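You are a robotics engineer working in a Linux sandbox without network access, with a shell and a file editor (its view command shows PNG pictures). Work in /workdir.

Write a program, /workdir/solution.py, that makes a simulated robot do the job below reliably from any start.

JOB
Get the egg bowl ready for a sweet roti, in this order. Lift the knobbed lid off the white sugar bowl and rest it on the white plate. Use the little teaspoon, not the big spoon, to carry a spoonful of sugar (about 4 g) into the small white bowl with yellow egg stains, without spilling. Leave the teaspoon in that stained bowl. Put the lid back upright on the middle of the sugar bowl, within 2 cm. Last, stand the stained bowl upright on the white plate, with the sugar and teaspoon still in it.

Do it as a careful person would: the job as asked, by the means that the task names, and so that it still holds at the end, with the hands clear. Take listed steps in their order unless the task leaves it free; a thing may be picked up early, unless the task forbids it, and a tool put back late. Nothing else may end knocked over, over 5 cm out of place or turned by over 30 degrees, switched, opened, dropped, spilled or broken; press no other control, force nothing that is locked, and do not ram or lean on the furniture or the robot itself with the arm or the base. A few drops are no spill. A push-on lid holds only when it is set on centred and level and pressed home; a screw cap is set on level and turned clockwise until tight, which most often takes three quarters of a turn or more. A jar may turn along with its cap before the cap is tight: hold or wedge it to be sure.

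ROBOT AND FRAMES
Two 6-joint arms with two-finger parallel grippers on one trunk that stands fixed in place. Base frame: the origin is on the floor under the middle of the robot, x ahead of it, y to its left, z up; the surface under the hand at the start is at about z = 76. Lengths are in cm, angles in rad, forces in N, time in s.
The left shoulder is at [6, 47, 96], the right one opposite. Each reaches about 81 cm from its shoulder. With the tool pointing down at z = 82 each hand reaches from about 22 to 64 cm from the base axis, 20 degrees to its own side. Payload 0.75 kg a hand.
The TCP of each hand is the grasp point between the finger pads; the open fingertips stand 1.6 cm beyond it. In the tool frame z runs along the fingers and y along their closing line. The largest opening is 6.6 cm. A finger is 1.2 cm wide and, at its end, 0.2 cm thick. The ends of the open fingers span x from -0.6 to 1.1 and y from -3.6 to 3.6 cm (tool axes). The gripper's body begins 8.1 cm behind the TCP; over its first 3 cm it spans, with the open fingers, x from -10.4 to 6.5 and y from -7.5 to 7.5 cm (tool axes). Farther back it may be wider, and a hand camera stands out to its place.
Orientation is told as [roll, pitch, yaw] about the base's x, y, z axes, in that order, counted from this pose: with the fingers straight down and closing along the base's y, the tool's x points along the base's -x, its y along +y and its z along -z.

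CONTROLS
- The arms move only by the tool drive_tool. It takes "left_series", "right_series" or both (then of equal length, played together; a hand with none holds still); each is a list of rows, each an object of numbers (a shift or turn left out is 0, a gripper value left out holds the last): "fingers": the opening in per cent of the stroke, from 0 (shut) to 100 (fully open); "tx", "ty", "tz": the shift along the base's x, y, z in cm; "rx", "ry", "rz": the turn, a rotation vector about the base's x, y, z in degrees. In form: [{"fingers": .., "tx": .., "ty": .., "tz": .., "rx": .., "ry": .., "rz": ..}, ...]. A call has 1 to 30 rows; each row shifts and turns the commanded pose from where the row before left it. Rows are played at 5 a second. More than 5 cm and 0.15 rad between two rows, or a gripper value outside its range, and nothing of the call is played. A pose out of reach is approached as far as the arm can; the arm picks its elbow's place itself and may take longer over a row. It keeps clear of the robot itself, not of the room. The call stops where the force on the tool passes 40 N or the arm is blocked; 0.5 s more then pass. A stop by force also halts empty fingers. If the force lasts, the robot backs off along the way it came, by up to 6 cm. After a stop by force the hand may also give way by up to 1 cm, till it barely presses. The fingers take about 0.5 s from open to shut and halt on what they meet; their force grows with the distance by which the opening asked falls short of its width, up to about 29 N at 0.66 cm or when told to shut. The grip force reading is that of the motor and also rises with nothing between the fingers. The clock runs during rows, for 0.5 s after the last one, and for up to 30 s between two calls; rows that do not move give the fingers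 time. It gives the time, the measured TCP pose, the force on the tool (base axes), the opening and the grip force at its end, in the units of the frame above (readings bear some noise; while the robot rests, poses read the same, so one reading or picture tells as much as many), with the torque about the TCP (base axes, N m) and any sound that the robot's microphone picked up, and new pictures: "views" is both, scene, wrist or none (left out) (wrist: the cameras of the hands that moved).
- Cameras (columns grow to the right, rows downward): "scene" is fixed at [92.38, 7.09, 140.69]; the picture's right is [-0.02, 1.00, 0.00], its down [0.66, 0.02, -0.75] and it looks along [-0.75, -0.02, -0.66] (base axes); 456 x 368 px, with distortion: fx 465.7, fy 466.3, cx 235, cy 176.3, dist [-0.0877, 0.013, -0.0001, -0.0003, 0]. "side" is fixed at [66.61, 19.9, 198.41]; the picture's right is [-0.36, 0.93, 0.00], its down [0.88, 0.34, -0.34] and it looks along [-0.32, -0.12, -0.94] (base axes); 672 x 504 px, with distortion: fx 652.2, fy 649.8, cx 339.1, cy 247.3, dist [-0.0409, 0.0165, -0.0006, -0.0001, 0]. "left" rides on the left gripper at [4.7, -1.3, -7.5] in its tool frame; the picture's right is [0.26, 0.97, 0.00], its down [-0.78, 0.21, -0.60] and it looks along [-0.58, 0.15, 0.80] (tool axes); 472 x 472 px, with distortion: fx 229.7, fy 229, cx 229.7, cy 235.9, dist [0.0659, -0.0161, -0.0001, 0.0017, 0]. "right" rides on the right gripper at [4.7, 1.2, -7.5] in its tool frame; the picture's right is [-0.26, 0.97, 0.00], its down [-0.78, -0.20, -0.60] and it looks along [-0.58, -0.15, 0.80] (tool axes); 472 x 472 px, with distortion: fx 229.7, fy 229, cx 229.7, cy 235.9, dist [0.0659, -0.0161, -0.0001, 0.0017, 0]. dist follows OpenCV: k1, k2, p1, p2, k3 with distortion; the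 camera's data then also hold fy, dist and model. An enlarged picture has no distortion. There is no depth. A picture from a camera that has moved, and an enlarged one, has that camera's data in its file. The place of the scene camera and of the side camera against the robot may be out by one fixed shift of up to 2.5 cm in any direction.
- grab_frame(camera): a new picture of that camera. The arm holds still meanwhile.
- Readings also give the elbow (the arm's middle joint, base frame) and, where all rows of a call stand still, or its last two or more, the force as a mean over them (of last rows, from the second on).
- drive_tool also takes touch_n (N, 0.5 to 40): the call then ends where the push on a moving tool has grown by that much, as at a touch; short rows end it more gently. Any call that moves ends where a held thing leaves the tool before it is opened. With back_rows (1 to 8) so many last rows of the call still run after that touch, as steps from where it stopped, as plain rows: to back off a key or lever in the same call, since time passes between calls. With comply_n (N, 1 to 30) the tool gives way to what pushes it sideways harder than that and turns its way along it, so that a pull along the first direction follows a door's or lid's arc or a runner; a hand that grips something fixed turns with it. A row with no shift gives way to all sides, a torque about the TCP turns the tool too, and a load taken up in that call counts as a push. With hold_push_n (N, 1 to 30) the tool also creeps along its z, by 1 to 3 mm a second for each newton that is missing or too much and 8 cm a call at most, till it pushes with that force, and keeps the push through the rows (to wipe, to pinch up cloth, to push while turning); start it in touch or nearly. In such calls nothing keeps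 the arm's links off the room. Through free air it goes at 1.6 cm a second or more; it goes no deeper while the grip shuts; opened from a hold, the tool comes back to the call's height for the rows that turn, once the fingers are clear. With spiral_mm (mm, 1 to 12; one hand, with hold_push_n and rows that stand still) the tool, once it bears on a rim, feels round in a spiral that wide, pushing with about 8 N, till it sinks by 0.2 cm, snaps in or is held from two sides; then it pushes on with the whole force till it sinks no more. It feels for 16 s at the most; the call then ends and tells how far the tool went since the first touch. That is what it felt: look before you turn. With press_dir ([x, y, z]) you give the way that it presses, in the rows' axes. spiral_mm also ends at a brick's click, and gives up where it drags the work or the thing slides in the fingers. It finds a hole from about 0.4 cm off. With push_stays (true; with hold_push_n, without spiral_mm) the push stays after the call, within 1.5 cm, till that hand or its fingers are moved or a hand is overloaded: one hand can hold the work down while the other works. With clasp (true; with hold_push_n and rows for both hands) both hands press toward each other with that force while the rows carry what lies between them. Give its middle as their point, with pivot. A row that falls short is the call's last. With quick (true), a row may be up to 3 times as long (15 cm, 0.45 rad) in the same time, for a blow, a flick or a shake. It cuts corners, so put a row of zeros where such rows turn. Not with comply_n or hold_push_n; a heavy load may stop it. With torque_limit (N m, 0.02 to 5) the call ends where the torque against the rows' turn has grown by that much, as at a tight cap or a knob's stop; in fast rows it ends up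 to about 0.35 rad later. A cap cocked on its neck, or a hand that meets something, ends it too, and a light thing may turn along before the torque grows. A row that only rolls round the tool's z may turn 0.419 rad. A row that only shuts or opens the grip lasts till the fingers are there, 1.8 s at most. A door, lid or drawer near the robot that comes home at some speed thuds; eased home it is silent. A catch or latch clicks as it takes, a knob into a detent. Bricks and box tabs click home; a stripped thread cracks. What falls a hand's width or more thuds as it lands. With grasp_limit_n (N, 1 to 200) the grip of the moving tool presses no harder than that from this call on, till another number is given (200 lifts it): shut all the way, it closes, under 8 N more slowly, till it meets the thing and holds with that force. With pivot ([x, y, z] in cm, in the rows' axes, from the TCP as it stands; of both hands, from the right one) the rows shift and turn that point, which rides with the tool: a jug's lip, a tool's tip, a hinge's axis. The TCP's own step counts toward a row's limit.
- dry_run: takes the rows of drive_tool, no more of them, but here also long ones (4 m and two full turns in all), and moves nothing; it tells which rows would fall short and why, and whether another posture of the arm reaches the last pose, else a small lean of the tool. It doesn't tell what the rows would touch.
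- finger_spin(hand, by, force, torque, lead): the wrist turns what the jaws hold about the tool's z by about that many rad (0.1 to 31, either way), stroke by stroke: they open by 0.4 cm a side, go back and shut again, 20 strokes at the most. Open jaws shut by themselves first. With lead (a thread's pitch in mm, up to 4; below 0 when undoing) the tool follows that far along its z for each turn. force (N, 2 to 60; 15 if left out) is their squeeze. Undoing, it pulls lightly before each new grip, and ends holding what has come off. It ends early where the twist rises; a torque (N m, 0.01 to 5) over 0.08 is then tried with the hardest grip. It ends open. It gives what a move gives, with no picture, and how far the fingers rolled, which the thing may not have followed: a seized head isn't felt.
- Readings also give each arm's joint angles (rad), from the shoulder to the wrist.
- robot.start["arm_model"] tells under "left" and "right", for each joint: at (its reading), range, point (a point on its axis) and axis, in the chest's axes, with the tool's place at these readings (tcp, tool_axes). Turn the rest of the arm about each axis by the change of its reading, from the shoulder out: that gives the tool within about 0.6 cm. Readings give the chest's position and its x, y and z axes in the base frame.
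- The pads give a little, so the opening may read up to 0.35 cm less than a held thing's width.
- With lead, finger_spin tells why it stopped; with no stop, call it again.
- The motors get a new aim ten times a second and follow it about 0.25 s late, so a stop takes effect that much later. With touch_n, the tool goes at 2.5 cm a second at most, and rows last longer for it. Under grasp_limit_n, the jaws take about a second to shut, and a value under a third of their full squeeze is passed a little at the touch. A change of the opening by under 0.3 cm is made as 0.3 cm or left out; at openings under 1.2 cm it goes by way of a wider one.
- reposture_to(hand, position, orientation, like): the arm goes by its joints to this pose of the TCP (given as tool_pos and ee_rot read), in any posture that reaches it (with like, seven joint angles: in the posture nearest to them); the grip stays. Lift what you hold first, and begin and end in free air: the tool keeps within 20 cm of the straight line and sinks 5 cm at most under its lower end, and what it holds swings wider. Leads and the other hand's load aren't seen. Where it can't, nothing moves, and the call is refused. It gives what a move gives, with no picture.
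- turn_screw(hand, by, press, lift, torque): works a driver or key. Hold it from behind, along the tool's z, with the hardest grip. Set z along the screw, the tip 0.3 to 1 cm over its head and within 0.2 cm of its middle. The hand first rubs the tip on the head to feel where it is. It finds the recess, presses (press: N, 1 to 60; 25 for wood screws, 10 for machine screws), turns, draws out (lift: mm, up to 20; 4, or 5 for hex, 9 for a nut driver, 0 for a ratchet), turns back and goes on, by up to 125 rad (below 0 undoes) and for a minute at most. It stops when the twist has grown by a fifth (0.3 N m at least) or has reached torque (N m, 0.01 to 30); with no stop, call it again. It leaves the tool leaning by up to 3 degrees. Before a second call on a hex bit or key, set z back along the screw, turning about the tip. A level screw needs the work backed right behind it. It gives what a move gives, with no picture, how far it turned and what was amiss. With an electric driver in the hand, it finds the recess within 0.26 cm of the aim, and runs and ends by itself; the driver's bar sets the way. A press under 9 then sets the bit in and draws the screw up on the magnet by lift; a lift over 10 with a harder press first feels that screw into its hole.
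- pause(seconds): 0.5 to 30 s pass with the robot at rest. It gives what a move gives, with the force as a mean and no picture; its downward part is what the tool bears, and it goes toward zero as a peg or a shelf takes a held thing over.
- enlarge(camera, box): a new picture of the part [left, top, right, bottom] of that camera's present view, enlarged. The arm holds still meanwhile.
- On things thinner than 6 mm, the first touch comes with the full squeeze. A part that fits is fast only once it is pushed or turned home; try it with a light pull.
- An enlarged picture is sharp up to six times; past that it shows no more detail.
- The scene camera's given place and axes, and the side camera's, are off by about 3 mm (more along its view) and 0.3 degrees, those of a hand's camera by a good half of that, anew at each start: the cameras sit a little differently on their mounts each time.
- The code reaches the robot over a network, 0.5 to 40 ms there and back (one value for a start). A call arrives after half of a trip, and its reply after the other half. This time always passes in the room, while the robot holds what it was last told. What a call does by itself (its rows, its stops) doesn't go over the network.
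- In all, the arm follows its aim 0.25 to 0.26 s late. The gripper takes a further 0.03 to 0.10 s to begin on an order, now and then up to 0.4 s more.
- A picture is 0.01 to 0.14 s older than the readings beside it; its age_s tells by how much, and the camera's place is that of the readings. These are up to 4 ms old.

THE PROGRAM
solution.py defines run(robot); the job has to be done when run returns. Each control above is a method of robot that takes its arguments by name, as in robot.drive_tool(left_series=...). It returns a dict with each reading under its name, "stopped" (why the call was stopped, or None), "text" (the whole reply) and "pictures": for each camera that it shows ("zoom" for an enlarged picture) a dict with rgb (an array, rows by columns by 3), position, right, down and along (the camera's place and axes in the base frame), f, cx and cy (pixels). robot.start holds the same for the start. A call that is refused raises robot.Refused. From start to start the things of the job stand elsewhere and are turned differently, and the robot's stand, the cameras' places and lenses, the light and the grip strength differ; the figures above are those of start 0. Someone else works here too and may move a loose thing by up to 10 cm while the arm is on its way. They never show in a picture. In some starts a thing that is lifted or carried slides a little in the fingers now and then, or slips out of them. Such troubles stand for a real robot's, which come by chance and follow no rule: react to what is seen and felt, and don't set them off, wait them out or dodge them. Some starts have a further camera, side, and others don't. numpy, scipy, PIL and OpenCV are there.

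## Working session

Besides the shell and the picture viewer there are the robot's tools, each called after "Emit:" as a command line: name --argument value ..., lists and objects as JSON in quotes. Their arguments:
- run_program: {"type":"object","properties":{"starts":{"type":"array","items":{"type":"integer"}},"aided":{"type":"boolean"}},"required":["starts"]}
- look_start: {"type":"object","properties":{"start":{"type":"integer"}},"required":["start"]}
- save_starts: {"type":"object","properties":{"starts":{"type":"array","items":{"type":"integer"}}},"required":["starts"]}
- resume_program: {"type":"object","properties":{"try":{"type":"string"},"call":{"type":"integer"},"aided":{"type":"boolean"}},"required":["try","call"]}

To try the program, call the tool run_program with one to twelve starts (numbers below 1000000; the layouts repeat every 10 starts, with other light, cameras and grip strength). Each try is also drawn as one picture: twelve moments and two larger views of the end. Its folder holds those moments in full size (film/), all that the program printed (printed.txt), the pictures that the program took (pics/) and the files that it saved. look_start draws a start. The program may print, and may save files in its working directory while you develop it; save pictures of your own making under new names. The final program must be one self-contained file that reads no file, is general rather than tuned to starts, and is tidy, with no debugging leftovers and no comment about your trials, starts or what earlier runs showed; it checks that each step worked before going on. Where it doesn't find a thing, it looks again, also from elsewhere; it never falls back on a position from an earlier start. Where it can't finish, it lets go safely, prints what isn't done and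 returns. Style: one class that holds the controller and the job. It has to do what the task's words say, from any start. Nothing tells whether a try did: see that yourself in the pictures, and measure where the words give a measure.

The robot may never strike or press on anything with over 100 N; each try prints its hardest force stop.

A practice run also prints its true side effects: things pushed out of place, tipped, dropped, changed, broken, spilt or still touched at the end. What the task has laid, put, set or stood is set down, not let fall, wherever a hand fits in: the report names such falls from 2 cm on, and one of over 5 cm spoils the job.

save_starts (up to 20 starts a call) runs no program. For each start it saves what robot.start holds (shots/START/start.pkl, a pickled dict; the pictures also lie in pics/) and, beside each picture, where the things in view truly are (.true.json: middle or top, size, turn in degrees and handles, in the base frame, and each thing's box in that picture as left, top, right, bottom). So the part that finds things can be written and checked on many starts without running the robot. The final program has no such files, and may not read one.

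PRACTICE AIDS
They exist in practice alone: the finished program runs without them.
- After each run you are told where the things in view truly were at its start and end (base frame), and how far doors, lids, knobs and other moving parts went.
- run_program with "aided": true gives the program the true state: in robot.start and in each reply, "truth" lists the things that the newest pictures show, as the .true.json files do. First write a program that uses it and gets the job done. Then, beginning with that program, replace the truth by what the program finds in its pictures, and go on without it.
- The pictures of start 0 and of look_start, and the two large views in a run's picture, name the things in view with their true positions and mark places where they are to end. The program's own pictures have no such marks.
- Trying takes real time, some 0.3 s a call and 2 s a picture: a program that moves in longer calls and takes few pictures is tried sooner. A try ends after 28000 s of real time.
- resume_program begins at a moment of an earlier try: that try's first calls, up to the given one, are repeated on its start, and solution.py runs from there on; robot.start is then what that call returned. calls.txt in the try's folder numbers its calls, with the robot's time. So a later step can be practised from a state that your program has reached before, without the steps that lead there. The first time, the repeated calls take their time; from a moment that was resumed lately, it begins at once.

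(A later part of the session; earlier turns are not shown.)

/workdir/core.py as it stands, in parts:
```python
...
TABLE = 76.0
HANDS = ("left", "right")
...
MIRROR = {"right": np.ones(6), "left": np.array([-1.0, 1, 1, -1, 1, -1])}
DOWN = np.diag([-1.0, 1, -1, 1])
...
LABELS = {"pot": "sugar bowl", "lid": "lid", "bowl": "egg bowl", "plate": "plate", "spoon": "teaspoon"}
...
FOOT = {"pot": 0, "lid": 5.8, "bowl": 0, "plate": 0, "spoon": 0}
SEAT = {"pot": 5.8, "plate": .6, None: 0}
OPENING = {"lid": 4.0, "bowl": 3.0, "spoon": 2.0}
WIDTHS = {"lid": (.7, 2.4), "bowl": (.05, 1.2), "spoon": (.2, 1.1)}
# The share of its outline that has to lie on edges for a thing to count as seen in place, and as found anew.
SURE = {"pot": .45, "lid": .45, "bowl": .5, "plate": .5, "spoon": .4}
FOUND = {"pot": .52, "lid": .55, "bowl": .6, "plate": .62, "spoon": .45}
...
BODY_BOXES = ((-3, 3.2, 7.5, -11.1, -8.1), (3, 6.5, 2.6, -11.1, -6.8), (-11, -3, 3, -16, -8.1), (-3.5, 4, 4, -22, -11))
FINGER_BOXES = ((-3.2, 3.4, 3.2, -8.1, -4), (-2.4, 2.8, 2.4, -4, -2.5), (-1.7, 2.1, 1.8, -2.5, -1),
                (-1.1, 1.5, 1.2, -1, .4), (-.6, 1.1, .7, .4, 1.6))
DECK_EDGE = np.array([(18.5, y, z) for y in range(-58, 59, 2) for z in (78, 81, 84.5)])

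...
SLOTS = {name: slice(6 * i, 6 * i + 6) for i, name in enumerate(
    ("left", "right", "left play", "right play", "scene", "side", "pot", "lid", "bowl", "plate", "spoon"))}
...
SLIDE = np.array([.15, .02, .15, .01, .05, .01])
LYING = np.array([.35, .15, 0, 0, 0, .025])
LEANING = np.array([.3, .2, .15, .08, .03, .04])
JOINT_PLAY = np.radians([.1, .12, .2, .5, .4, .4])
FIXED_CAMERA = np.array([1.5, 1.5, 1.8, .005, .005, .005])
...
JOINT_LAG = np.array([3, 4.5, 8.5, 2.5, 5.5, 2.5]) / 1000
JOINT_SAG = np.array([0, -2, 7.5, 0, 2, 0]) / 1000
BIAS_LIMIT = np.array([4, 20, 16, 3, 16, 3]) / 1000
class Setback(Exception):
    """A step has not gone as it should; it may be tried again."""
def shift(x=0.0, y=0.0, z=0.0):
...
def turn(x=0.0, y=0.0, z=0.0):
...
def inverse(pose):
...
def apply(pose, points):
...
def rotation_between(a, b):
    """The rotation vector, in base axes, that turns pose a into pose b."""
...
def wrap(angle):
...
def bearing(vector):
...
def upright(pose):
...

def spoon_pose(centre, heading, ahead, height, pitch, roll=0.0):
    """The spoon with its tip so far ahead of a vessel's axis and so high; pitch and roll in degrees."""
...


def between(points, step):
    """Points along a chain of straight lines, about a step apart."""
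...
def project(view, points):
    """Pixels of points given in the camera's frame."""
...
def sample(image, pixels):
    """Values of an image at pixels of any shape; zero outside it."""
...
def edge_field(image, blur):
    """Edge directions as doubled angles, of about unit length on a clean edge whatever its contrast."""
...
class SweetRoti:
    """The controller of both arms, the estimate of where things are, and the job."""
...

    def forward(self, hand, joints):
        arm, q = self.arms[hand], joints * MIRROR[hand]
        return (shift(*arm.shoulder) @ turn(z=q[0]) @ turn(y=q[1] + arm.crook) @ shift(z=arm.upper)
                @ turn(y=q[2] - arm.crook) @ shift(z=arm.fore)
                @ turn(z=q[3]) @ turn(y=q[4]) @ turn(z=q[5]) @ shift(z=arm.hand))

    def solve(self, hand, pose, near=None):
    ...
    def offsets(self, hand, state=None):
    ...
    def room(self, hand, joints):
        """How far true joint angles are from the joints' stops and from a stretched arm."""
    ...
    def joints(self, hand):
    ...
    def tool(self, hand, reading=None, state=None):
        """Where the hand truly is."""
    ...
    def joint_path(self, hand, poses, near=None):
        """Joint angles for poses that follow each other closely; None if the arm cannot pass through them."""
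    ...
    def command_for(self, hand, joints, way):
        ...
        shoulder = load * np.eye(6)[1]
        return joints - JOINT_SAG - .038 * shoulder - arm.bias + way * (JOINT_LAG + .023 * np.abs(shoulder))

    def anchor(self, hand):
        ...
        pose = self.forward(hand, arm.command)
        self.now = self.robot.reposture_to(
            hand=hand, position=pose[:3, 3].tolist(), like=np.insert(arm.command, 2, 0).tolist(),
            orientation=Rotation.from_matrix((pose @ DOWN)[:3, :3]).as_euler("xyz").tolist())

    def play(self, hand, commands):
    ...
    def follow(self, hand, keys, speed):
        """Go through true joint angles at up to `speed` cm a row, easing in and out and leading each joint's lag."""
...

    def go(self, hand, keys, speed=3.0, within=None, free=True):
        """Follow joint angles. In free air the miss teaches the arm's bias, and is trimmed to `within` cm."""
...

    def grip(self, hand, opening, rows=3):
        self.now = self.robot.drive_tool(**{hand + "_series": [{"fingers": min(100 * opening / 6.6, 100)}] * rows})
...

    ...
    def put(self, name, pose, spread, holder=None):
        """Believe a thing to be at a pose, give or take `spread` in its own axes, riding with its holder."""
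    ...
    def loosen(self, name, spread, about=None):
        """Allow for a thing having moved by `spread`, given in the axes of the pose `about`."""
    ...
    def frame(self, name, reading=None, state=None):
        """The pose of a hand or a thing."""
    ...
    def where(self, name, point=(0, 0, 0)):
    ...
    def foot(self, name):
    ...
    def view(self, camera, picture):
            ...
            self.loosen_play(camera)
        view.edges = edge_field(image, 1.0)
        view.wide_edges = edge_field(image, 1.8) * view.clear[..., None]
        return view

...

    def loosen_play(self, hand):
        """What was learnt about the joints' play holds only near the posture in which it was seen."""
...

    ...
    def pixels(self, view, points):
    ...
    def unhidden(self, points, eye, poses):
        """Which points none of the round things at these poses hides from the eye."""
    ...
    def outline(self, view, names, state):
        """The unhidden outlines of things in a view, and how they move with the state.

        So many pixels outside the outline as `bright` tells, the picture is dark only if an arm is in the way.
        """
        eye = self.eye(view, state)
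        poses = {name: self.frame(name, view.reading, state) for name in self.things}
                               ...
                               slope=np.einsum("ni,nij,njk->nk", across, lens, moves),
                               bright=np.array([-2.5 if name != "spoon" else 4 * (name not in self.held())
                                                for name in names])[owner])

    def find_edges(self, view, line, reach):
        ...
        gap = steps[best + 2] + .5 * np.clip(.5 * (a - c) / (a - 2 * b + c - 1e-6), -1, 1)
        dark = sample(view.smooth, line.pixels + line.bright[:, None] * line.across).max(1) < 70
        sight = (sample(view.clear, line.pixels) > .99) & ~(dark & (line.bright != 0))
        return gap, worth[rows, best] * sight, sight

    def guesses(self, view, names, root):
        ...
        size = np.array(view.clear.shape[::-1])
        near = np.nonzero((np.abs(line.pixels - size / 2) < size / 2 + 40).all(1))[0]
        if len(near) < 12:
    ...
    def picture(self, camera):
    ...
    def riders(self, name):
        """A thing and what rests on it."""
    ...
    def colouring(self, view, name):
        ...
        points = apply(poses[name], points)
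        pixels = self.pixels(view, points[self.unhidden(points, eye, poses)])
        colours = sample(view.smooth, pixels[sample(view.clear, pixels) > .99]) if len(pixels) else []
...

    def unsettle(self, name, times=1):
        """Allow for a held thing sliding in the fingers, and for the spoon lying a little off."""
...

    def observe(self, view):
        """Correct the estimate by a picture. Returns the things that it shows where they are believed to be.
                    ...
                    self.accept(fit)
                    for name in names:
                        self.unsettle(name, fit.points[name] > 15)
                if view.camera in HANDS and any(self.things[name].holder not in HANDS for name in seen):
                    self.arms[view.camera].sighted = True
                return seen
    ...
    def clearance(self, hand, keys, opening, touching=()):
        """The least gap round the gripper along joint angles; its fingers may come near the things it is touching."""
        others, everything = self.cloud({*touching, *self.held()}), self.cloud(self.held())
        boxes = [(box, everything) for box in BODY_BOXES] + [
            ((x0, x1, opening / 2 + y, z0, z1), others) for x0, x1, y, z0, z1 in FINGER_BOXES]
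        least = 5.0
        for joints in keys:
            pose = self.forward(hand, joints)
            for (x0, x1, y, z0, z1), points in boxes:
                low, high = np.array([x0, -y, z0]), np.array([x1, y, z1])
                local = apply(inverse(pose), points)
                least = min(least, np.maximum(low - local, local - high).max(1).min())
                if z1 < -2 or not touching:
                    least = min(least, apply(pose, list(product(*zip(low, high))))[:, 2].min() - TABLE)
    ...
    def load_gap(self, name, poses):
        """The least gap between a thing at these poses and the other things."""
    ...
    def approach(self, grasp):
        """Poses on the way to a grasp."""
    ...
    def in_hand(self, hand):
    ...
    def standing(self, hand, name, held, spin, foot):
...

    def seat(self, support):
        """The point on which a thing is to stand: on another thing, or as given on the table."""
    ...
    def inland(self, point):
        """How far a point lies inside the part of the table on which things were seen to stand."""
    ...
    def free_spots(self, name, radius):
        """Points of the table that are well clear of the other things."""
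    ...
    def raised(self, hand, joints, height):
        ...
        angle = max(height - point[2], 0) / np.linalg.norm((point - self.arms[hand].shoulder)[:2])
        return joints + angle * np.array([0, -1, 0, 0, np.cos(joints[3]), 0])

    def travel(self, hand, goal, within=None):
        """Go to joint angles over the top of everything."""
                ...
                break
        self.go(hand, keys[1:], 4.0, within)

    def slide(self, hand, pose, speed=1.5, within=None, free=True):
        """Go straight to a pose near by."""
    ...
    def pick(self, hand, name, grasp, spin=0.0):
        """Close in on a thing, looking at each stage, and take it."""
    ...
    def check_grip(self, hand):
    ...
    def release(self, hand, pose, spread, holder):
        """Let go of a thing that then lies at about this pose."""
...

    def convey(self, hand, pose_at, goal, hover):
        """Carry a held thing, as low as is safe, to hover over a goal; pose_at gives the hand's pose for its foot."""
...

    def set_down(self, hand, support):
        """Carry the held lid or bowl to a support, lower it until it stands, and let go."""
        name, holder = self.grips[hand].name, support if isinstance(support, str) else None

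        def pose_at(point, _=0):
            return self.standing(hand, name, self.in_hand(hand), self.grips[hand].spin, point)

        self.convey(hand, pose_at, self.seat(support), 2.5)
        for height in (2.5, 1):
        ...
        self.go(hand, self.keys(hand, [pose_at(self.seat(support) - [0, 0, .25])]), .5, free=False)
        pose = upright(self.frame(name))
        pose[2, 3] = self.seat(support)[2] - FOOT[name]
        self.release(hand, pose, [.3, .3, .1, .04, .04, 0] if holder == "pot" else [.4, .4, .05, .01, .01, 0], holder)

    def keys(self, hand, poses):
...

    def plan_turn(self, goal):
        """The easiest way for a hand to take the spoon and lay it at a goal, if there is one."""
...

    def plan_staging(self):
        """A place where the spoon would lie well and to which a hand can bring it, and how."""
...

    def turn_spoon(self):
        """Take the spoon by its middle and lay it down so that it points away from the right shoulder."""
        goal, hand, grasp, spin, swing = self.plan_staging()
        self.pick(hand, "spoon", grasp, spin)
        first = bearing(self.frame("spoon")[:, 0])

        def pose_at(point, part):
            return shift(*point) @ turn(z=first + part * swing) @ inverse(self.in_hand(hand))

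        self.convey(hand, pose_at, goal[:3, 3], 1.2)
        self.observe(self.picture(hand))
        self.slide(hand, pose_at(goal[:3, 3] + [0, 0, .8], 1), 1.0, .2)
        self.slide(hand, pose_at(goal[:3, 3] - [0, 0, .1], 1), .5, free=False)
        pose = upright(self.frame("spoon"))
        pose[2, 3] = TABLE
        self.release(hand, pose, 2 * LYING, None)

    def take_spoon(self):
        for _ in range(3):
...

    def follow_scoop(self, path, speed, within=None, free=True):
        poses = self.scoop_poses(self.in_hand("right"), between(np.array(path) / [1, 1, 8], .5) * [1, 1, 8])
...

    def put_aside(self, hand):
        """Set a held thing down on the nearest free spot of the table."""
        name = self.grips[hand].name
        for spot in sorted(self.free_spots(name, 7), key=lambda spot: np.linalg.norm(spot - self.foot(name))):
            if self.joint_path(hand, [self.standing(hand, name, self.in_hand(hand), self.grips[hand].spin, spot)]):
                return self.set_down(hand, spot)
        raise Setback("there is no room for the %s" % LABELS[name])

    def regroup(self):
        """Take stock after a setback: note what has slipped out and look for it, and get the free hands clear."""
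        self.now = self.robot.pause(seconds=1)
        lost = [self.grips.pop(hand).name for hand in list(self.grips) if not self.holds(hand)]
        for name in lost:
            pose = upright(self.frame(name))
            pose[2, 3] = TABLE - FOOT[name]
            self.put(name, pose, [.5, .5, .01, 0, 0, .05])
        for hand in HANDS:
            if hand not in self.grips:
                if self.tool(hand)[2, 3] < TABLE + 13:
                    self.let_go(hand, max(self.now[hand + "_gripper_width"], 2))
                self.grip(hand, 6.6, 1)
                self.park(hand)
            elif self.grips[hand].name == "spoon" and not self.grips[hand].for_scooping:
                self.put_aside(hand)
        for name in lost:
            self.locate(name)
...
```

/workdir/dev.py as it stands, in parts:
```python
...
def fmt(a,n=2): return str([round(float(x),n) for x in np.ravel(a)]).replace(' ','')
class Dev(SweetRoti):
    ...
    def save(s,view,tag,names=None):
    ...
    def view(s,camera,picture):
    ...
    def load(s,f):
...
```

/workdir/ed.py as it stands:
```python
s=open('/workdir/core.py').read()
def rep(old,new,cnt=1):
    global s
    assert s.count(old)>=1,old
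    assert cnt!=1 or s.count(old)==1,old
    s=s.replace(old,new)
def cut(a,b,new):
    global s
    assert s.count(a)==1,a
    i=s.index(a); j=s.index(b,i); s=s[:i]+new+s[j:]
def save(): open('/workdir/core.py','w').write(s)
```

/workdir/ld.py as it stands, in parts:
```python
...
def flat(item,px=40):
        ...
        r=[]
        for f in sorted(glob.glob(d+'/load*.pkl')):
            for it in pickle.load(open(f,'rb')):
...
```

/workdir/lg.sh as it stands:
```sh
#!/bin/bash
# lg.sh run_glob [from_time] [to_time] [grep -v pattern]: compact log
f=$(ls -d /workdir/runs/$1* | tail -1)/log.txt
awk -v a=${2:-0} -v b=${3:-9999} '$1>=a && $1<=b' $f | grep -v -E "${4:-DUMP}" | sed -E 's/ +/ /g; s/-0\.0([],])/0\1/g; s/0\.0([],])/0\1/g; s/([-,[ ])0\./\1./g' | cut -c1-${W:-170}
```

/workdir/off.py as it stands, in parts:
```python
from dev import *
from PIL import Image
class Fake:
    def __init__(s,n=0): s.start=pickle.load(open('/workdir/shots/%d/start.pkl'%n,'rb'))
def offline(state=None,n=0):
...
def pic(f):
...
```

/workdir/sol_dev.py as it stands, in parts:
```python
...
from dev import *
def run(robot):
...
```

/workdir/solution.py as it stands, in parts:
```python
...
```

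```bash
cd /workdir && W=260 ./lg.sh 026_start48 50 90 "DUMP| go | grip" | sed -E 's/\| .*(spoon\[[^]]*\][t0-9/]*).*/| \1/' | cut -c1-150; echo; W=260 ./lg.sh 026_start51 94 96 "DUMP| go | grip" | sed -E 's/\| .*(pot\[[^]]*\][t0-9/]*).*/| \1/' | cut -c1-150; echo;  W=260 ./lg.sh 026_start52 204 206 "DUMP| go | grip" | sed -E 's/\| .*(lid\[[^]]*\][t0-9/]*).*/| \1/' | cut -c1-150
```

```text
 58.7 obs 19 left bowl .75/79 lid .81/67 pot .67/19 plate .80/40 st .8 | spoon[.2,-.9,0]
 58.7 obs 20 scene bowl .93/51 lid .85/100 plate .94/72 spoon .69/27 st .7 | spoon[.3,-.9,0]
 58.7 obs 21 scene bowl .93/54 lid .86/100 plate .95/72 spoon .76/30 st .5 | spoon[.3,-.9,0]
 58.7 obs 22 scene bowl .95/119 lid .86/100 pot .59/154 plate .94/73 spoon .60/132 st .8 | spoon[.3,-1.0,0]
 58.7 > add_sugar
 58.7 obs 23 scene bowl .91/106 -lid .97/9 -pot .40/155 plate .98/26 spoon .56/130 st .7 | spoon[.3,-.9,0]
 58.7 > take_spoon
 58.7 obs 24 scene bowl .90/106 -lid .97/9 -pot .42/155 plate .98/26 spoon .57/130 st .7 | spoon[.4,-.9,0]
 58.7 > pick right spoon [-2.8,.73]
 64.0 > sight_in right
 68.5 obs 25 right bowl .70/98 lid .84/112 pot .81/135 plate .74/52 spoon .56/134 st 1.8 | spoon[.3,-.6,0]
 75.4 obs 26 right bowl .56/32 pot .65/71 spoon .65/123 st 1.3 | spoon[.5,-.9,0]
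 78.8 obs 27 right -bowl .42/9 st .2 | spoon[-2.1,4.3,0]
 78.8 obs 28 scene bowl .91/106 -lid .97/9 -pot .45/157 plate .98/26 spoon .26/130 st 1.4 | spoon[-.3,1.8,0]
 78.8 SETBACK pick the teaspoon is not where it was
 78.8 PRINT Setback: the teaspoon is not where it was.
 78.8 > regroup

 95.1 > scoop
 95.1 obs 32 scene bowl .92/100 -pot .38/156 spoon .67/149 st 1.2 | pot[.6,-.5,.1]
 95.1 FIND 33 scene pot True .89/1.0 .28/1.0 .24/1.0 .34/0.1 [48.6,-10.1,76.0] None

 205.5 obs 56 left -bowl .15/6 lid .79/75 pot .78/50 -spoon .36/28 st 1.8 | lid[0,.6,-.1]
 205.5 obs 57 scene bowl .89/111 -lid .37/100 pot .52/81 spoon .59/140 st .7 | lid[0,.6,-.1]
 205.5 obs 58 scene bowl .90/102 -lid .43/99 pot .54/82 spoon .62/138 st .6 | lid[.1,.6,-.1]
 205.5 FIND 59 scene lid True .57/1.0 .29/1.0 .57/0.3 .76/1.0 [43.2,-14.7,81.8] pot
 205.5 obs 60 scene bowl .85/112 lid .71/98 pot .48/72 plate .95/68 spoon .67/140 st .5 | lid[.1,.4,0]
 205.5 > move bowl plate
 205.5 obs 61 scene plate .91/73 st .2 | lid[.1,.4,0]
 205.5 obs 62 scene bowl .90/112 lid .78/94 pot .57/74 -plate .98/6 spoon .60/140 st .3 | lid[.1,.4,0]
 205.5 > pick left bowl [.31,1.57,0] 1.5707963267948966
 205.5 > sight_in left
```

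```bash
cd /workdir && cp sol_dev.py solution.py && python3 - <<'E'
from ed import *
rep('''    def forward(self, hand, joints):
        arm, q = self.arms[hand], joints * MIRROR[hand]
        return (shift(*arm.shoulder) @ turn(z=q[0]) @ turn(y=q[1] + arm.crook) @ shift(z=arm.upper)
                @ turn(y=q[2] - arm.crook) @ shift(z=arm.fore)
                @ turn(z=q[3]) @ turn(y=q[4]) @ turn(z=q[5]) @ shift(z=arm.hand))
''','''    def links(self, hand, joints):
        """The frames at the far ends of the upper arm, the forearm and the hand."""
        arm, q = self.arms[hand], joints * MIRROR[hand]
        elbow = shift(*arm.shoulder) @ turn(z=q[0]) @ turn(y=q[1] + arm.crook) @ shift(z=arm.upper)
        wrist = elbow @ turn(y=q[2] - arm.crook) @ shift(z=arm.fore)
        return elbow, wrist, wrist @ turn(z=q[3]) @ turn(y=q[4]) @ turn(z=q[5]) @ shift(z=arm.hand)

    def forward(self, hand, joints):
        return self.links(hand, joints)[2]
''')
rep('''def spoon_pose(centre''','''def corners(box):
    """The lowest and the highest corner of a box given as x from and to, half width, z from and to."""
    return np.array([(box[0], -box[2], box[3]), (box[1], box[2], box[4])], float)


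def finger_boxes(opening):
    return [(x0, x1, opening / 2 + y, z0, z1) for x0, x1, y, z0, z1 in FINGER_BOXES]


def spoon_pose(centre''')
rep('''        boxes = [(box, everything) for box in BODY_BOXES] + [
            ((x0, x1, opening / 2 + y, z0, z1), others) for x0, x1, y, z0, z1 in FINGER_BOXES]
''','''        boxes = [(corners(box), everything) for box in BODY_BOXES]
        boxes += [(corners(box), others) for box in finger_boxes(opening)]
''')
rep('''            for (x0, x1, y, z0, z1), points in boxes:
                low, high = np.array([x0, -y, z0]), np.array([x1, y, z1])
''','''            for (low, high), points in boxes:
''')
rep("if z1 < -2 or not touching:","if high[2] < -2 or not touching:")
rep('''DECK_EDGE =''','''# The same for the upper arm and the forearm, each in the frame at its far end.
LINK_BOXES = ((-9, 5, 5, -30, 4), (-4, 4, 4, -30, 4))
DECK_EDGE =''')
rep('''        view.edges = edge_field(image, 1.0)
''','''        view.screens = self.screens(camera)
        view.edges = edge_field(image, 1.0)
''')
rep('''    def loosen_play(self''','''    def screens(self, camera):
        """Boxes round the arms that may stand in a camera's way: the pose of a link, and its boxes' corners."""
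        found = []
        for hand in set(HANDS) - {camera}:
            gripper = [*BODY_BOXES, *finger_boxes(self.now[hand + "_gripper_width"])]
            for pose, boxes in zip(self.links(hand, self.joints(hand)), (LINK_BOXES[:1], LINK_BOXES[1:], gripper)):
                found.append((pose, np.array([corners(box) for box in boxes])))
        return found

    def unscreened(self, view, points):
        """Which points no arm hides from a camera."""
        keep, eye = np.ones(len(points), bool), self.eye(view)[:3, 3]
        for pose, boxes in view.screens:
            local = apply(inverse(pose), points)
            parts = (boxes[:, :, None] - local) / (apply(inverse(pose), eye) - local + 1e-9)
            keep &= (np.maximum(parts.min(1).max(2), 0) > np.minimum(parts.max(1).min(2), 1)).all(0)
        return keep

    def loosen_play(self''')
save()
E
cat > scr.py <<'E'
from dev import *
import glob,sys
from PIL import Image
class R: pass
r=R(); r.start=pickle.load(open('shots/0/start.pkl','rb'))
j=SweetRoti(r); out=[]
j.mean[SLOTS['scene']][2]=2.2; j.mean[SLOTS['side']][2]=2.2
for v in j.fixed:
    im=cv2.resize(v.image[...,::-1].astype(np.uint8),None,fx=2 if v.camera=='scene' else 1.46,fy=2 if v.camera=='scene' else 1.46); k=im.shape[0]/v.image.shape[0]
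    for pose,boxes in v.screens:
        for lo,hi in boxes:
            p=j.pixels(v,apply(pose,list(product(*zip(lo,hi)))))*k
            cv2.polylines(im,[cv2.convexHull(p.astype(np.int32))],True,(0,255,0),1)
    out.append(im[:735])
cv2.imwrite('pics/a.png',np.hstack(out))
E
python3 scr.py
```

```text
(no output)
```

View /workdir/pics/a.png

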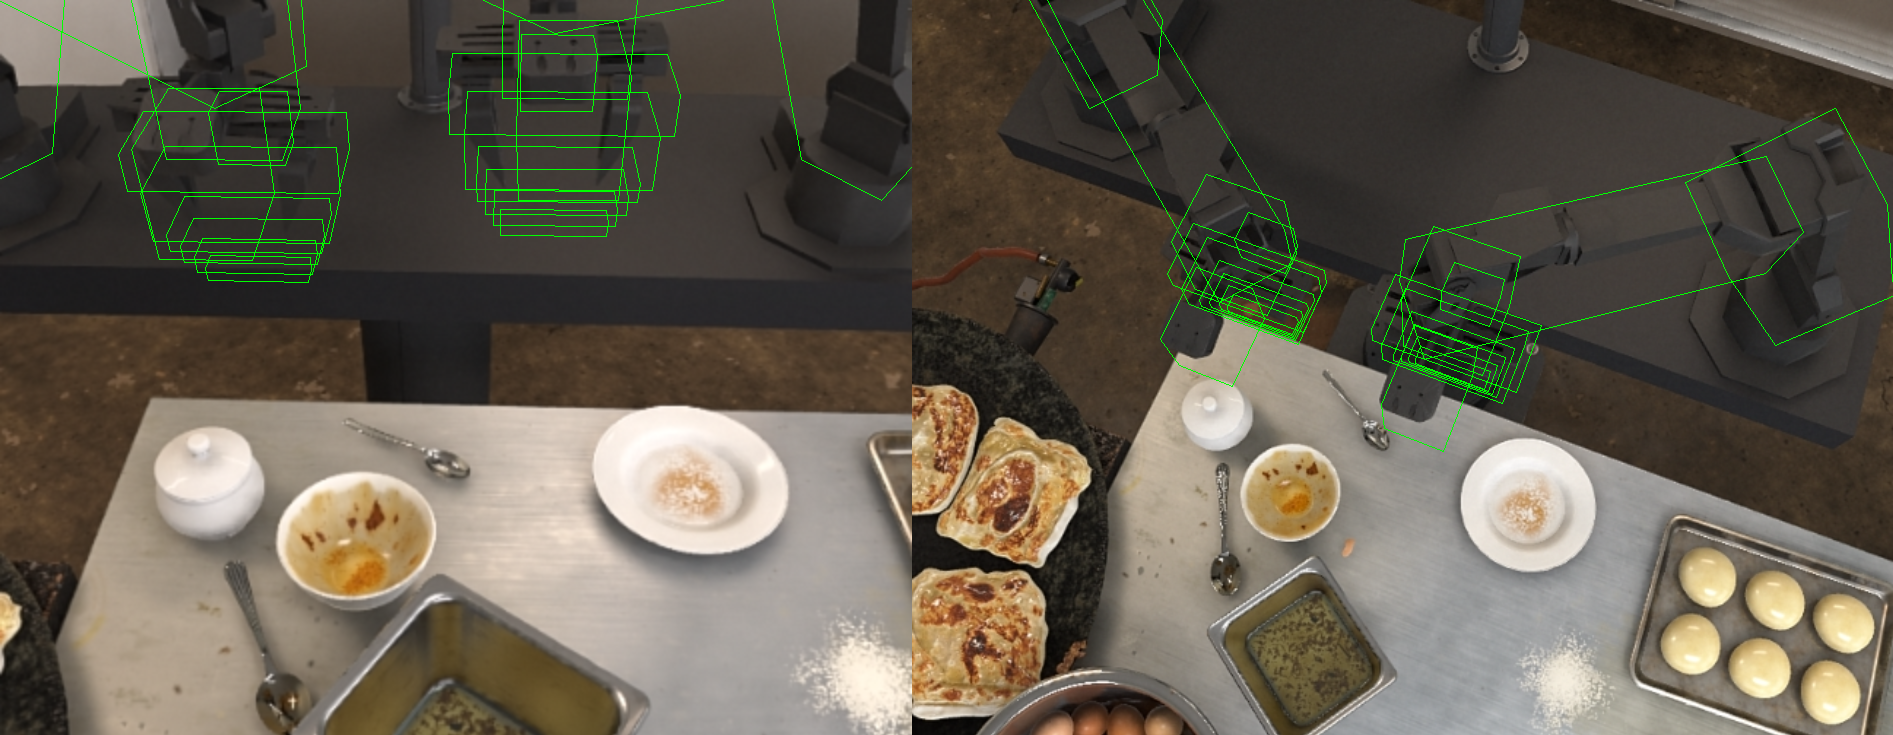

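```bash
cd /workdir && python3 - <<'E'
from ed import *
# --- occlusion
rep('''        """The unhidden outlines of things in a view, and how they move with the state.

        So many pixels outside the outline as `bright` tells, the picture is dark only if an arm is in the way.
        """
''','''        """The outlines of things in a view as far as other things leave them, and how they move with the state."""
''')
rep('''                               bright=np.array([-2.5 if name != "spoon" else 4 * (name not in self.held())
                                                for name in names])[owner])
''','''                               open=self.unscreened(view, apply(eye, points)))
''')
rep('''        dark = sample(view.smooth, line.pixels + line.bright[:, None] * line.across).max(1) < 70
        sight = (sample(view.clear, line.pixels) > .99) & ~(dark & (line.bright != 0))
''','''        sight = (sample(view.clear, line.pixels) > .99) & line.open
''')
rep("near = np.nonzero((np.abs(line.pixels - size / 2) < size / 2 + 40).all(1))[0]",
    "near = np.nonzero((np.abs(line.pixels - size / 2) < size / 2 + 40).all(1) & line.open)[0]")
rep("pixels = self.pixels(view, points[self.unhidden(points, eye, poses)])",
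    "pixels = self.pixels(view, points[self.unhidden(points, eye, poses) & self.unscreened(view, points)])")
# --- limits, anchor, go
rep('''        return joints - JOINT_SAG - .038 * shoulder - arm.bias + way * (JOINT_LAG + .023 * np.abs(shoulder))
''','''        command = joints - JOINT_SAG - .038 * shoulder - arm.bias + way * (JOINT_LAG + .023 * np.abs(shoulder))
        return np.clip(command, *(arm.limits + [.01, -.01]).T)
''')
rep('''        self.now = self.robot.reposture_to(
            hand=hand, position=pose[:3, 3].tolist(), like=np.insert(arm.command, 2, 0).tolist(),
            orientation=Rotation.from_matrix((pose @ DOWN)[:3, :3]).as_euler("xyz").tolist())
''','''        with suppress(self.robot.Refused):
            self.now = self.robot.reposture_to(
                hand=hand, position=pose[:3, 3].tolist(), like=np.insert(arm.command, 2, 0).tolist(),
                orientation=Rotation.from_matrix((pose @ DOWN)[:3, :3]).as_euler("xyz").tolist())
''')
cut('''    def go(self, hand''','''    def grip(self''','''    def go(self, hand, keys, speed=3.0, within=2.0, free=True):
        """Follow joint angles. In free air the miss teaches the arm's bias, and is trimmed to `within` cm."""
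        arm, goal = self.arms[hand], keys[-1]
        self.follow(hand, keys, speed)
        for trim in range(5 if free else 0):
            a, b = self.tool(hand), self.forward(hand, goal)
            miss = max(np.linalg.norm(a[:3, 3] - b[:3, 3]), 8 * np.linalg.norm(rotation_between(a, b)))
            if miss > 2:
                arm.command = None
                if trim:
                    raise Setback("the %s arm does not get where it should" % hand)
            else:
                lesson = (.4 if trim else .2) * np.clip(self.joints(hand) - goal, -.012, .012)
                arm.bias = np.clip(arm.bias + lesson, -BIAS_LIMIT, BIAS_LIMIT)
            if miss < within or trim == 4:
                return
            self.follow(hand, [goal], .5)

''')
rep('''        return joints + angle * np.array([0, -1, 0, 0, np.cos(joints[3]), 0])
''','''        limits = (self.arms[hand].limits + [.03, -.03]).T + self.offsets(hand)
        return np.clip(joints + angle * np.array([0, -1, 0, 0, np.cos(joints[3]), 0]), *limits)
''')
rep('''    def travel(self, hand, goal, within=None):''','''    def travel(self, hand, goal):''')
rep("self.go(hand, keys[1:], 4.0, within)","self.go(hand, keys[1:], 4.0)")
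rep("def slide(self, hand, pose, speed=1.5, within=None, free=True):","def slide(self, hand, pose, speed=1.5, within=2.0, free=True):")
rep("def follow_scoop(self, path, speed, within=None, free=True):","def follow_scoop(self, path, speed, within=2.0, free=True):")
# --- patient fit
rep('''JOINT_PLAY =''','''NUDGE = np.array([.04, .04, .012, 0, 0, 0])
JOINT_PLAY =''')
cut('''    def unsettle(self''','''    def observe(self''','''    def unsettle(self, name, far=False):
        """Allow for a held thing sliding in the fingers, and for any other lying a little off."""
        holder = self.things[name].holder
        if holder in HANDS:
            self.loosen(name, (3.5 if far else 1) * SLIDE, self.tool(holder))
        elif name == "spoon":
            self.loosen(name, (3.5 if far else 1) * (LEANING if holder else LYING))
        else:
            self.loosen(name, (12 if far else 1) * NUDGE)

    def patient_fit(self, view, names):
        """A fit in which a thing that matches poorly may be farther off than expected."""
        fit = self.fit(view, names)
        for name in names:
            if fit and fit.points[name] > 30 and fit.match[name] < SURE[name] + .1 * (name in {"spoon", *self.held()}):
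                cov = self.cov.copy()
                self.unsettle(name, far=True)
                wider = self.fit(view, names)
                if wider and wider.points[name] > 30 and wider.match[name] > max(FOUND[name], fit.match[name] + .08):
                    fit = wider
                else:
                    self.cov = cov
        return fit

''')
rep('''                    for name in names:
                        self.unsettle(name, fit.points[name] > 15)
''','''                    for name in names:
                        if fit.points[name] > 15:
                            self.unsettle(name)
''')
# --- route / convey
cut('''    def convey(self''','''    def set_down(self''','''    def route(self, hand, name, pose_at, goal, near):
        """Joint angles that carry a thing, as low as is safe, to a little over a goal; None if there is no way.

        pose_at gives the hand's pose from the place of the thing's foot and the part of the way that is gone.
        """
        start, parts = self.foot(name), np.linspace(0, 1, 16)
        held = inverse(self.forward(hand, near)) @ self.frame(name)
        for rise in (1.5, 2.5, 4, 6, 8, 11):
            top = max(start[2], goal[2]) + rise
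            across = np.linspace([*start[:2], top], [*goal[:2], top], len(parts))
            up = [pose_at(point, 0) for point in between([start, across[0]], 1.5)[1:]]
            over = [pose_at(point, part) for point, part in zip(across, parts)]
            down = [pose_at(point, 1) for point in between([across[-1], goal + [0, 0, HOVER[name]]], 1.5)]
            if self.load_gap(name, [pose @ held for pose in over]) > 1.2:
                keys = self.joint_path(hand, up + over + down, near)
                if keys and self.clearance(hand, keys[len(up):-len(down)], 1, self.riders(name)) > 1:
                    return keys
        return None

    def convey(self, hand, pose_at, goal):
        name = self.grips[hand].name
        keys = self.route(hand, name, pose_at, goal, self.joints(hand))
        if keys is None:
            raise Setback("there is no clear way for the %s" % LABELS[name])
        self.go(hand, keys, 2.0)
        self.check_grip(hand)

''')
rep("self.convey(hand, pose_at, self.seat(support), 2.5)","self.convey(hand, pose_at, self.seat(support))")
rep('''WIDTHS = {''','''HOVER = {"lid": 2.5, "bowl": 2.5, "spoon": 1.2}
WIDTHS = {''')
cut('''    def plan_turn(self''','''    def plan_staging(self''','''    def swinging(self, held, swing):
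        """The hand's poses along a route on which the spoon, held so and kept level, turns by an angle."""
        first = bearing(self.frame("spoon")[:, 0])
        return lambda point, part: shift(*point) @ turn(z=first + part * swing) @ inverse(held)

    def plan_turn(self, goal):
        """The easiest way for a hand to take the spoon and lay it at a goal, if there is one."""
        start = self.frame("spoon")
        angle = wrap(bearing(goal[:, 0]) - bearing(start[:, 0]))
        for along, lean in ((-.6, 0), (-2.8, 0), (-.6, .2), (-.6, -.2), (-.6, .4), (-.6, -.4), (-5, 0)):
            options = []
            for hand, tilt, spin, swing in product(HANDS, (0, .3, -.3, .55, -.55), (0, np.pi),
                                                   (angle, angle - 2 * np.pi * np.sign(angle))):
                grasp = partial(self.handle_grasp, along, tilt, spin, lean)
                pose_at = self.swinging(inverse(grasp()) @ start, swing)
                keys = self.joint_path(hand, self.approach(grasp()))
                laid = self.joint_path(hand, [pose_at(goal[:3, 3], 1)])
                ease = self.ease(hand, keys and laid and keys + laid, OPENING["spoon"], ["spoon"])
                if ease > .12:
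                    options.append((ease - .2 * abs(tilt) - .02 * abs(swing), hand, grasp, spin, swing, pose_at, keys))
            for _, hand, grasp, spin, swing, pose_at, keys in sorted(options, key=lambda option: -option[0]):
                keys = self.route(hand, "spoon", pose_at, goal[:3, 3], keys[-1])
                if keys and min(self.room(hand, joints) for joints in keys) > .08:
                    return hand, grasp, spin, swing
        return None

''')
cut('''    def turn_spoon(self''','''    def take_spoon(self''','''    def turn_spoon(self):
        """Take the spoon by its middle and lay it down so that it points away from the right shoulder."""
        goal, hand, grasp, spin, swing = self.plan_staging()
        self.pick(hand, "spoon", grasp, spin)
        self.convey(hand, self.swinging(self.in_hand(hand), swing), goal[:3, 3])
        self.observe(self.picture(hand))
        self.lay_flat(hand, goal[:3, 3])

    def lay_flat(self, hand, spot):
        """Lower the held spoon to a spot of the table under it, and let go."""
        pose_at = self.swinging(self.in_hand(hand), 0)
        self.slide(hand, pose_at(spot + [0, 0, .8], 0), 1.0, .2)
        self.slide(hand, pose_at(spot - [0, 0, .1], 0), .5, free=False)
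        pose = upright(self.frame("spoon"))
        pose[2, 3] = TABLE
        self.release(hand, pose, 2 * LYING, None)

''')
cut('''    def put_aside(self''','''    def regroup(self''','''    def put_aside(self, hand):
        """Set a held thing down on the nearest free spot of the table."""
        name = self.grips[hand].name
        here, facing = np.r_[self.foot(name)[:2], TABLE], turn(z=bearing(self.frame(name)[:, 0]))
        pose_at = self.swinging(self.in_hand(hand), 0) if name == "spoon" else partial(self.carrying, hand)
        for spot in sorted([here, *self.free_spots(name, 1)], key=lambda spot: np.linalg.norm(spot - here)):
            pose = shift(*spot) @ facing @ shift(z=-FOOT[name])
            if (self.inland(spot) > -.5 and self.load_gap(name, [pose, shift(z=3) @ pose]) > .7
                    and self.route(hand, name, pose_at, spot, self.joints(hand))):
                if name != "spoon":
                    return self.set_down(hand, spot)
                self.convey(hand, pose_at, spot)
                return self.lay_flat(hand, spot)
        raise Setback("there is no room for the %s" % LABELS[name])

    def note_fall(self, name):
        """Suppose a thing that has slipped out to lie, more or less upright, on what was under it."""
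        pose, holder = upright(self.frame(name)), None
        for support, radius in (("plate", 7.5), ("pot", 2.5)):
            if name != "spoon" and np.linalg.norm((self.foot(name) - self.where(support))[:2]) < radius:
                holder = support
        pose[2, 3] = TABLE + SEAT[holder] - FOOT[name]
        self.put(name, pose, [.8, .8, .3, .08, .08, .1] if holder else [.8, .8, .01, 0, 0, .1], holder)

''')
rep('''            pose = upright(self.frame(name))
            pose[2, 3] = TABLE - FOOT[name]
            self.put(name, pose, [.5, .5, .01, 0, 0, .05])
''','''            self.note_fall(name)
''')
rep('''        name, holder = self.grips[hand].name, support if isinstance(support, str) else None

        def pose_at(point, _=0):
            return self.standing(hand, name, self.in_hand(hand), self.grips[hand].spin, point)

''','''        name, holder = self.grips[hand].name, support if isinstance(support, str) else None
        pose_at = partial(self.carrying, hand)
''')
rep('''    def seat(self, support):''','''    def carrying(self, hand, foot, _=0):
        """The hand's pose in which the lid or the bowl that it holds is upright with its foot at a point."""
        return self.standing(hand, self.grips[hand].name, self.in_hand(hand), self.grips[hand].spin, foot)

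    def seat(self, support):''')
save()
E
cat mc.py | head -50; time python3 mc.py
```

```text
"""offline planning Monte-Carlo"""
from off import *
import sys
LAY={0:((43,-15),(49,-1.9),(35,.5),59,(38.9,25.7)),1:((48,-10),(54,3.1),(38.1,-.5),75,(45.2,27.2)),2:((43,-15),(49,-1.9),(33.5,-11.4),86,(36.1,25.2)),3:((43,-15),(49,-1.9),(32.7,-1.9),-124,(41.7,22)),4:((43,-20),(49,-6.9),(34.7,-15.9),-94,(35.1,12.2)),5:((43,-10),(49,3.1),(33.3,8.3),85,(39.5,32.4)),6:((43,-15),(49,-1.9),(32.3,-.3),86,(41.3,22.6)),7:((43,-15),(49,-1.9),(33.2,-2.1),125,(40,20.4)),8:((43,-15),(49,-1.9),(32.2,-8.3),-60,(40.7,16.3)),9:((43,-15),(49,-1.9),(33.6,-1.9),121,(36.8,21.5))}
class Stop(Exception): pass
def world(n,rng=None,which=None):
    pot,bowl,sp,yaw,plate=LAY[n]; P={'pot':np.array(pot,float),'bowl':np.array(bowl,float),'plate':np.array(plate,float),'spoon':np.array(sp,float)}
    j=offline(None,0); j.log=lambda *a:None
    def place():
        for k in ('bowl','pot','plate'): j.put(k,shift(*P[k],TABLE),np.zeros(6))
        j.put('spoon',shift(*P['spoon'],TABLE)@turn(z=np.radians(yaw)),np.zeros(6)); j.put('lid',j.frame('pot'),np.zeros(6),'pot')
    d=np.zeros(2)
    if which:
        edge=pot[0]-14; P0=P[which].copy(); big=apply(shift(pot[0]+12.4,pot[1]+6.2,TABLE)@turn(z=.47),[(u,0,0) for u in range(-8,9)])[:,:2]; pan=np.array(pot)+[23,22.4]
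        for _ in range(500):
            a=rng.uniform(0,6.283); d=rng.uniform(4,10)*np.array([np.cos(a),np.sin(a)]); P[which]=P0+d; place()
            pts=apply(j.frame(which),j.surfaces[which])[:,:2]
            if cKDTree(j.cloud(j.riders(which))[:,:2]).query(pts)[0].min()>1 and cKDTree(big).query(pts)[0].min()>2 and np.linalg.norm(pts-pan,axis=1).min()>10 and pts[pts[:,0].argmin(),0]>edge-(3 if which=='plate' else .5) and pts[:,1].min()>pot[1]-14: break
    place()
    j.confirm=lambda *a:True
    for k in ('bowl','pot','plate','spoon'): j.locate(k)
    return j,d
def trial(j):
    o=[]
    def mv(name,sup):
        p=j.plan_move(name,sup)
        if p: o.append('%s>%s:%s'%(name[0],sup[:2],p[0][0]))
        else:
            p,spot=j.plan_relay(name); j.put(name,shift(*spot-[0,0,FOOT[name]]),np.zeros(6)); q=j.plan_move(name,sup)
            if not q: raise Setback('relay fails for '+name)
            o.append('%s>%s:%s+%s'%(name[0],sup[:2],p[0][0],q[0][0]))
        j.put(name,shift(*j.seat(sup)-[0,0,FOOT[name]]),np.zeros(6),sup)
    try:
        mv('lid','plate')
        g=j.plan_scoop_grasp()[0]
        if not g:
            goal,hand,grasp,*_=j.plan_staging(); o.append('turn:%s%s %s'%(hand[0],fmt(grasp.args,1),fmt([*goal[:2,3],np.degrees(bearing(goal[:,0]))],0)))
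            j.put('spoon',goal,np.zeros(6)); g=j.plan_scoop_grasp()[0]
        held=inverse(g())@j.frame('spoon'); j.in_hand=lambda h:held; j.grips['right']=SimpleNamespace(name='spoon')
        path,fl=j.scoop_path(held); o.append('tilt%d flat%.2f'%(round(np.degrees(g.args[1])),fl))
        if path is None: raise Setback('no scoop')
        b=j.where('bowl'); hd=j.heading('right',b)
        q=j.solve('right',j.level('right',held,0,SPOON_TIP,b+apply(turn(z=hd),(2.3,0,9)))); j.joints=lambda h:q
        keys,roll=j.plan_pour(); o.append('roll%d room%.2f'%(roll,min(j.room('right',k) for k in keys)))
        sp=j.laying(roll)[-1]@held; del j.joints; j.grips={}
        j.put('spoon',spoon_pose(b,bearing(sp[:,0]),*LEANS['bowl']),np.zeros(6),'bowl')
        mv('lid','pot'); mv('bowl','plate')
    except Setback as e: o.append('FAIL '+str(e))
    return ' '.join(o)
if __name__=='__main__':
0 l>pl:l tilt42 flat0.00 roll-30 room0.65 l>po:l b>pl:l 1s
1 l>pl:l tilt42 flat0.00 roll-60 room0.42 l>po:l b>pl:l 1s
2 l>pl:l tilt42 flat0.00 roll-30 room0.65 l>po:l b>pl:l 1s
3 l>pl:l turn:r[-0.6,0.0,3.1,0.0] [38.0,-2.0,41.0] tilt42 flat0.00 roll-30 room0.65 l>po:l b>pl:l 3s
4 l>pl:r turn:r[-0.6,0.3,0.0,0.0] [38.0,-4.0,39.0] tilt42 flat0.00 roll-30 room0.74 l>po:r b>pl:r 4s
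5 l>pl:l tilt42 flat0.00 roll-45 room0.54 l>po:l b>pl:l 1s
6 l>pl:l tilt42 flat0.00 roll-30 room0.65 l>po:l b>pl:l 1s
7 l>pl:l turn:r[-0.6,0.3,0.0,0.0] [38.0,3.0,43.0] tilt42 flat0.00 roll-30 room0.65 l>po:l b>pl:l 5s
8 l>pl:l turn:r[-0.6,0.3,0.0,0.0] [38.0,-2.0,41.0] tilt42 flat0.00 roll-30 room0.65 l>po:l b>pl:l 5s
9 l>pl:l turn:r[-0.6,0.6,0.0,0.0] [39.0,2.0,41.0] tilt42 flat0.00 roll-30 room0.65 l>po:l b>pl:l 4s
real	0m26.213s
user	0m26.296s
sys	0m0.100s
```

```bash
cd /workdir && tail -12 mc.py; (timeout 560 python3 mc.py spoon,pot 40 > mc1.txt 2>&1 &) ; timeout 560 python3 mc.py bowl,plate 40 > mc2.txt 2>&1; sleep 20; grep -c . mc1.txt mc2.txt; grep -h FAIL mc1.txt mc2.txt | cut -c1-200
```

```text
        mv('lid','pot'); mv('bowl','plate')
    except Setback as e: o.append('FAIL '+str(e))
    return ' '.join(o)
if __name__=='__main__':
    if len(sys.argv)==1:
        for n in range(10): t=time.time(); print(n,trial(world(n)[0]),'%.0fs'%(time.time()-t),flush=True)
    else:
        rng=np.random.default_rng(int(sys.argv[3]) if len(sys.argv)>3 else 0)
        for which in sys.argv[1].split(','):
            for i in range(int(sys.argv[2])):
                j,d=world(i%10,rng,which); t=time.time(); r=trial(j)
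                if 'FAIL' in r or 'flat0.00' not in r or time.time()-t>8: print(which,i%10,fmt(d,0),r,'%.0fs'%(time.time()-t),flush=True)
mc1.txt:1
mc2.txt:1
spoon 0 [8.0,2.0] l>pl:l FAIL there is no room to turn the teaspoon round 13s
bowl 4 [-8.0,3.0] l>pl:r FAIL there is no room to turn the teaspoon round 7s
```

```bash
cd /workdir && cat > ld2.py <<'E'
from ld import *
items=[]
for f in sorted(glob.glob(sys.argv[1]+'/load*.pkl')):
    for it in pickle.load(open(f,'rb')):
        if it[0].endswith('/pot'): items.append((f,it))
ims=[]
for f,it in items:
    im=flat(it)[...,::-1].copy(); cv2.putText(im,'%s %s'%(f.split('start')[1][:2],it[1]),(2,12),0,.45,(0,255,255)); ims.append(im)
ims+=[ims[0]*0]*(-len(ims)%8)
cv2.imwrite('pics/a.png',np.vstack([np.hstack(ims[i:i+8]) for i in range(0,len(ims),8)]))
E
python3 ld2.py 'runs/026*'
```

```text
(no output)
```

View /workdir/pics/a.png

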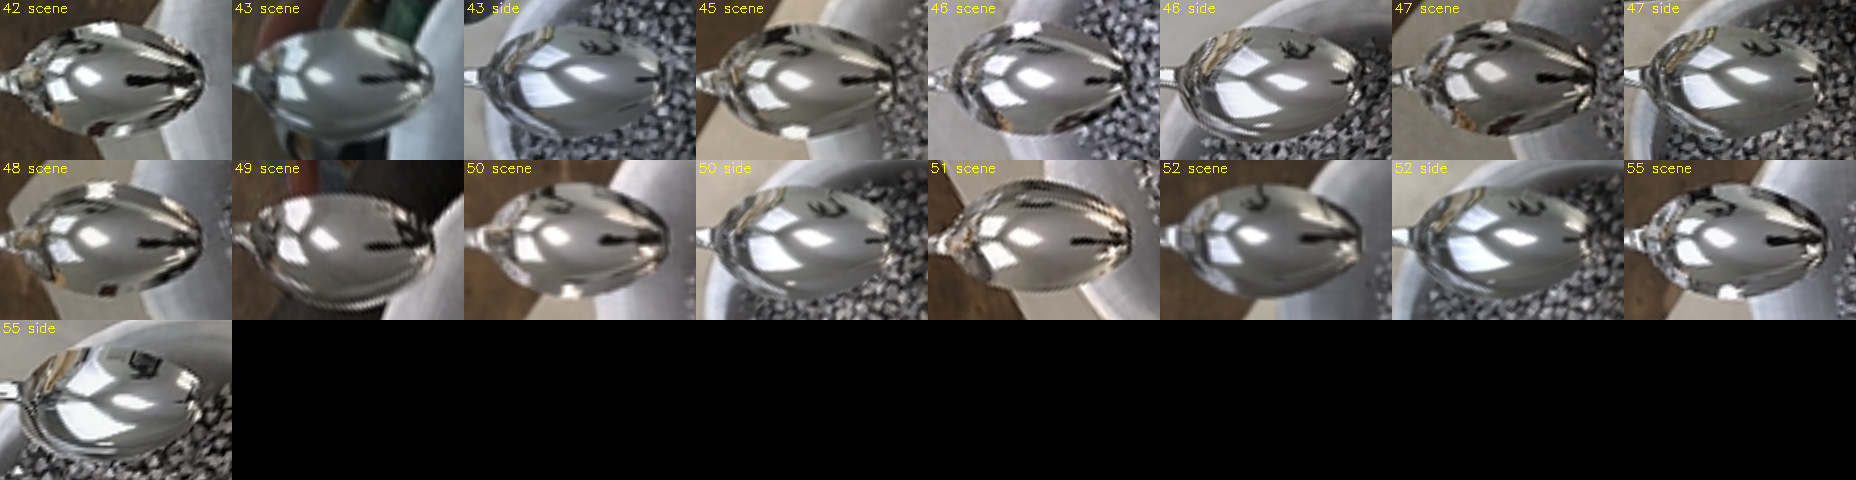

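```bash
cd /workdir && cat > ld3.py <<'E'
from ld import *
def feat(it):
    vessel,cam,E,f,c,im=it; v=SimpleNamespace(focal=f,centre=c,dist=np.zeros(5))
    u,w=np.meshgrid(np.arange(3,7.2,.04),np.arange(-1.4,1.4,.04))
    g=sample(im.astype(np.float32).mean(2),project(v,apply(E,np.dstack([u,w,np.ones_like(u)]))))
    g=cv2.GaussianBlur(g,(0,0),.8)
    e=np.sqrt(np.maximum(cv2.cornerMinEigenVal(g,9,ksize=3),0))
    m=((u-5.3)/1.0)**2+(w/.8)**2<1
    band=np.abs(g-cv2.GaussianBlur(g,(0,0),3))
    b=cv2.GaussianBlur(band,(0,0),2)
    return np.percentile(e[m],25), np.percentile(e[m],50), np.percentile(b[m],25), np.percentile(e[m],25)/np.percentile(g[m],50)*100
S={}
for f in sorted(glob.glob('runs/02[068]*/load*.pkl')):
    for it in pickle.load(open(f,'rb')):
        lab='empty' if it[0].endswith('/pot') else 'poured' if it[0].endswith('/bowl') else 'load'
        S.setdefault((lab,it[1]),[]).append(feat(it))
for k,v in sorted(S.items()):
    v=np.array(v); print(k,len(v),'min',fmt(v.min(0),1),'med',fmt(np.median(v,0),1),'max',fmt(v.max(0),1))
E
python3 ld3.py; cat mc1.txt mc2.txt | cut -c1-150
```

```text
('empty', 'scene') 11 min [1.0,2.7,1.2,1.1] med [1.7,3.9,2.7,1.5] max [2.1,5.3,4.1,2.1]
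('empty', 'side') 6 min [1.9,3.7,2.4,1.7] med [2.2,4.9,2.9,2.1] max [3.5,5.9,4.5,2.9]
('load', 'scene') 31 min [0.5,0.6,0.6,1.2] med [17.8,21.0,18.5,11.2] max [24.0,27.4,24.0,17.4]
('load', 'side') 27 min [2.6,15.4,2.7,2.4] med [22.4,26.4,20.5,15.9] max [26.4,31.2,24.6,21.6]
('poured', 'scene') 11 min [0.3,0.5,0.4,0.2] med [0.6,1.0,0.8,0.5] max [0.8,1.5,1.4,0.7]
('poured', 'side') 11 min [0.2,0.6,1.7,0.2] med [1.8,3.5,3.6,1.2] max [4.1,7.3,5.0,3.1]
spoon 0 [8.0,2.0] l>pl:l FAIL there is no room to turn the teaspoon round 13s
bowl 4 [-8.0,3.0] l>pl:r FAIL there is no room to turn the teaspoon round 7s
```

```bash
cd /workdir && cat >> ld3.py <<'E'
ims=[]
for f in sorted(glob.glob('runs/02[068]*/load*.pkl')):
    for it in pickle.load(open(f,'rb')):
        if not it[0].endswith(('/pot','/bowl')):
            x=feat(it); im=flat(it)[...,::-1].copy(); cv2.putText(im,'%s %s %s %.0f'%(f.split('start')[1][:2],it[0][:4],it[1],x[0]),(2,12),0,.45,(0,255,255)); ims.append((x[0],im))
ims=[im for _,im in sorted(ims,key=lambda a:a[0])][:16]
cv2.imwrite('pics/a.png',np.vstack([np.hstack(ims[i:i+8]) for i in range(0,len(ims),8)]))
E
python3 ld3.py >/dev/null
```

```text
(no output)
```

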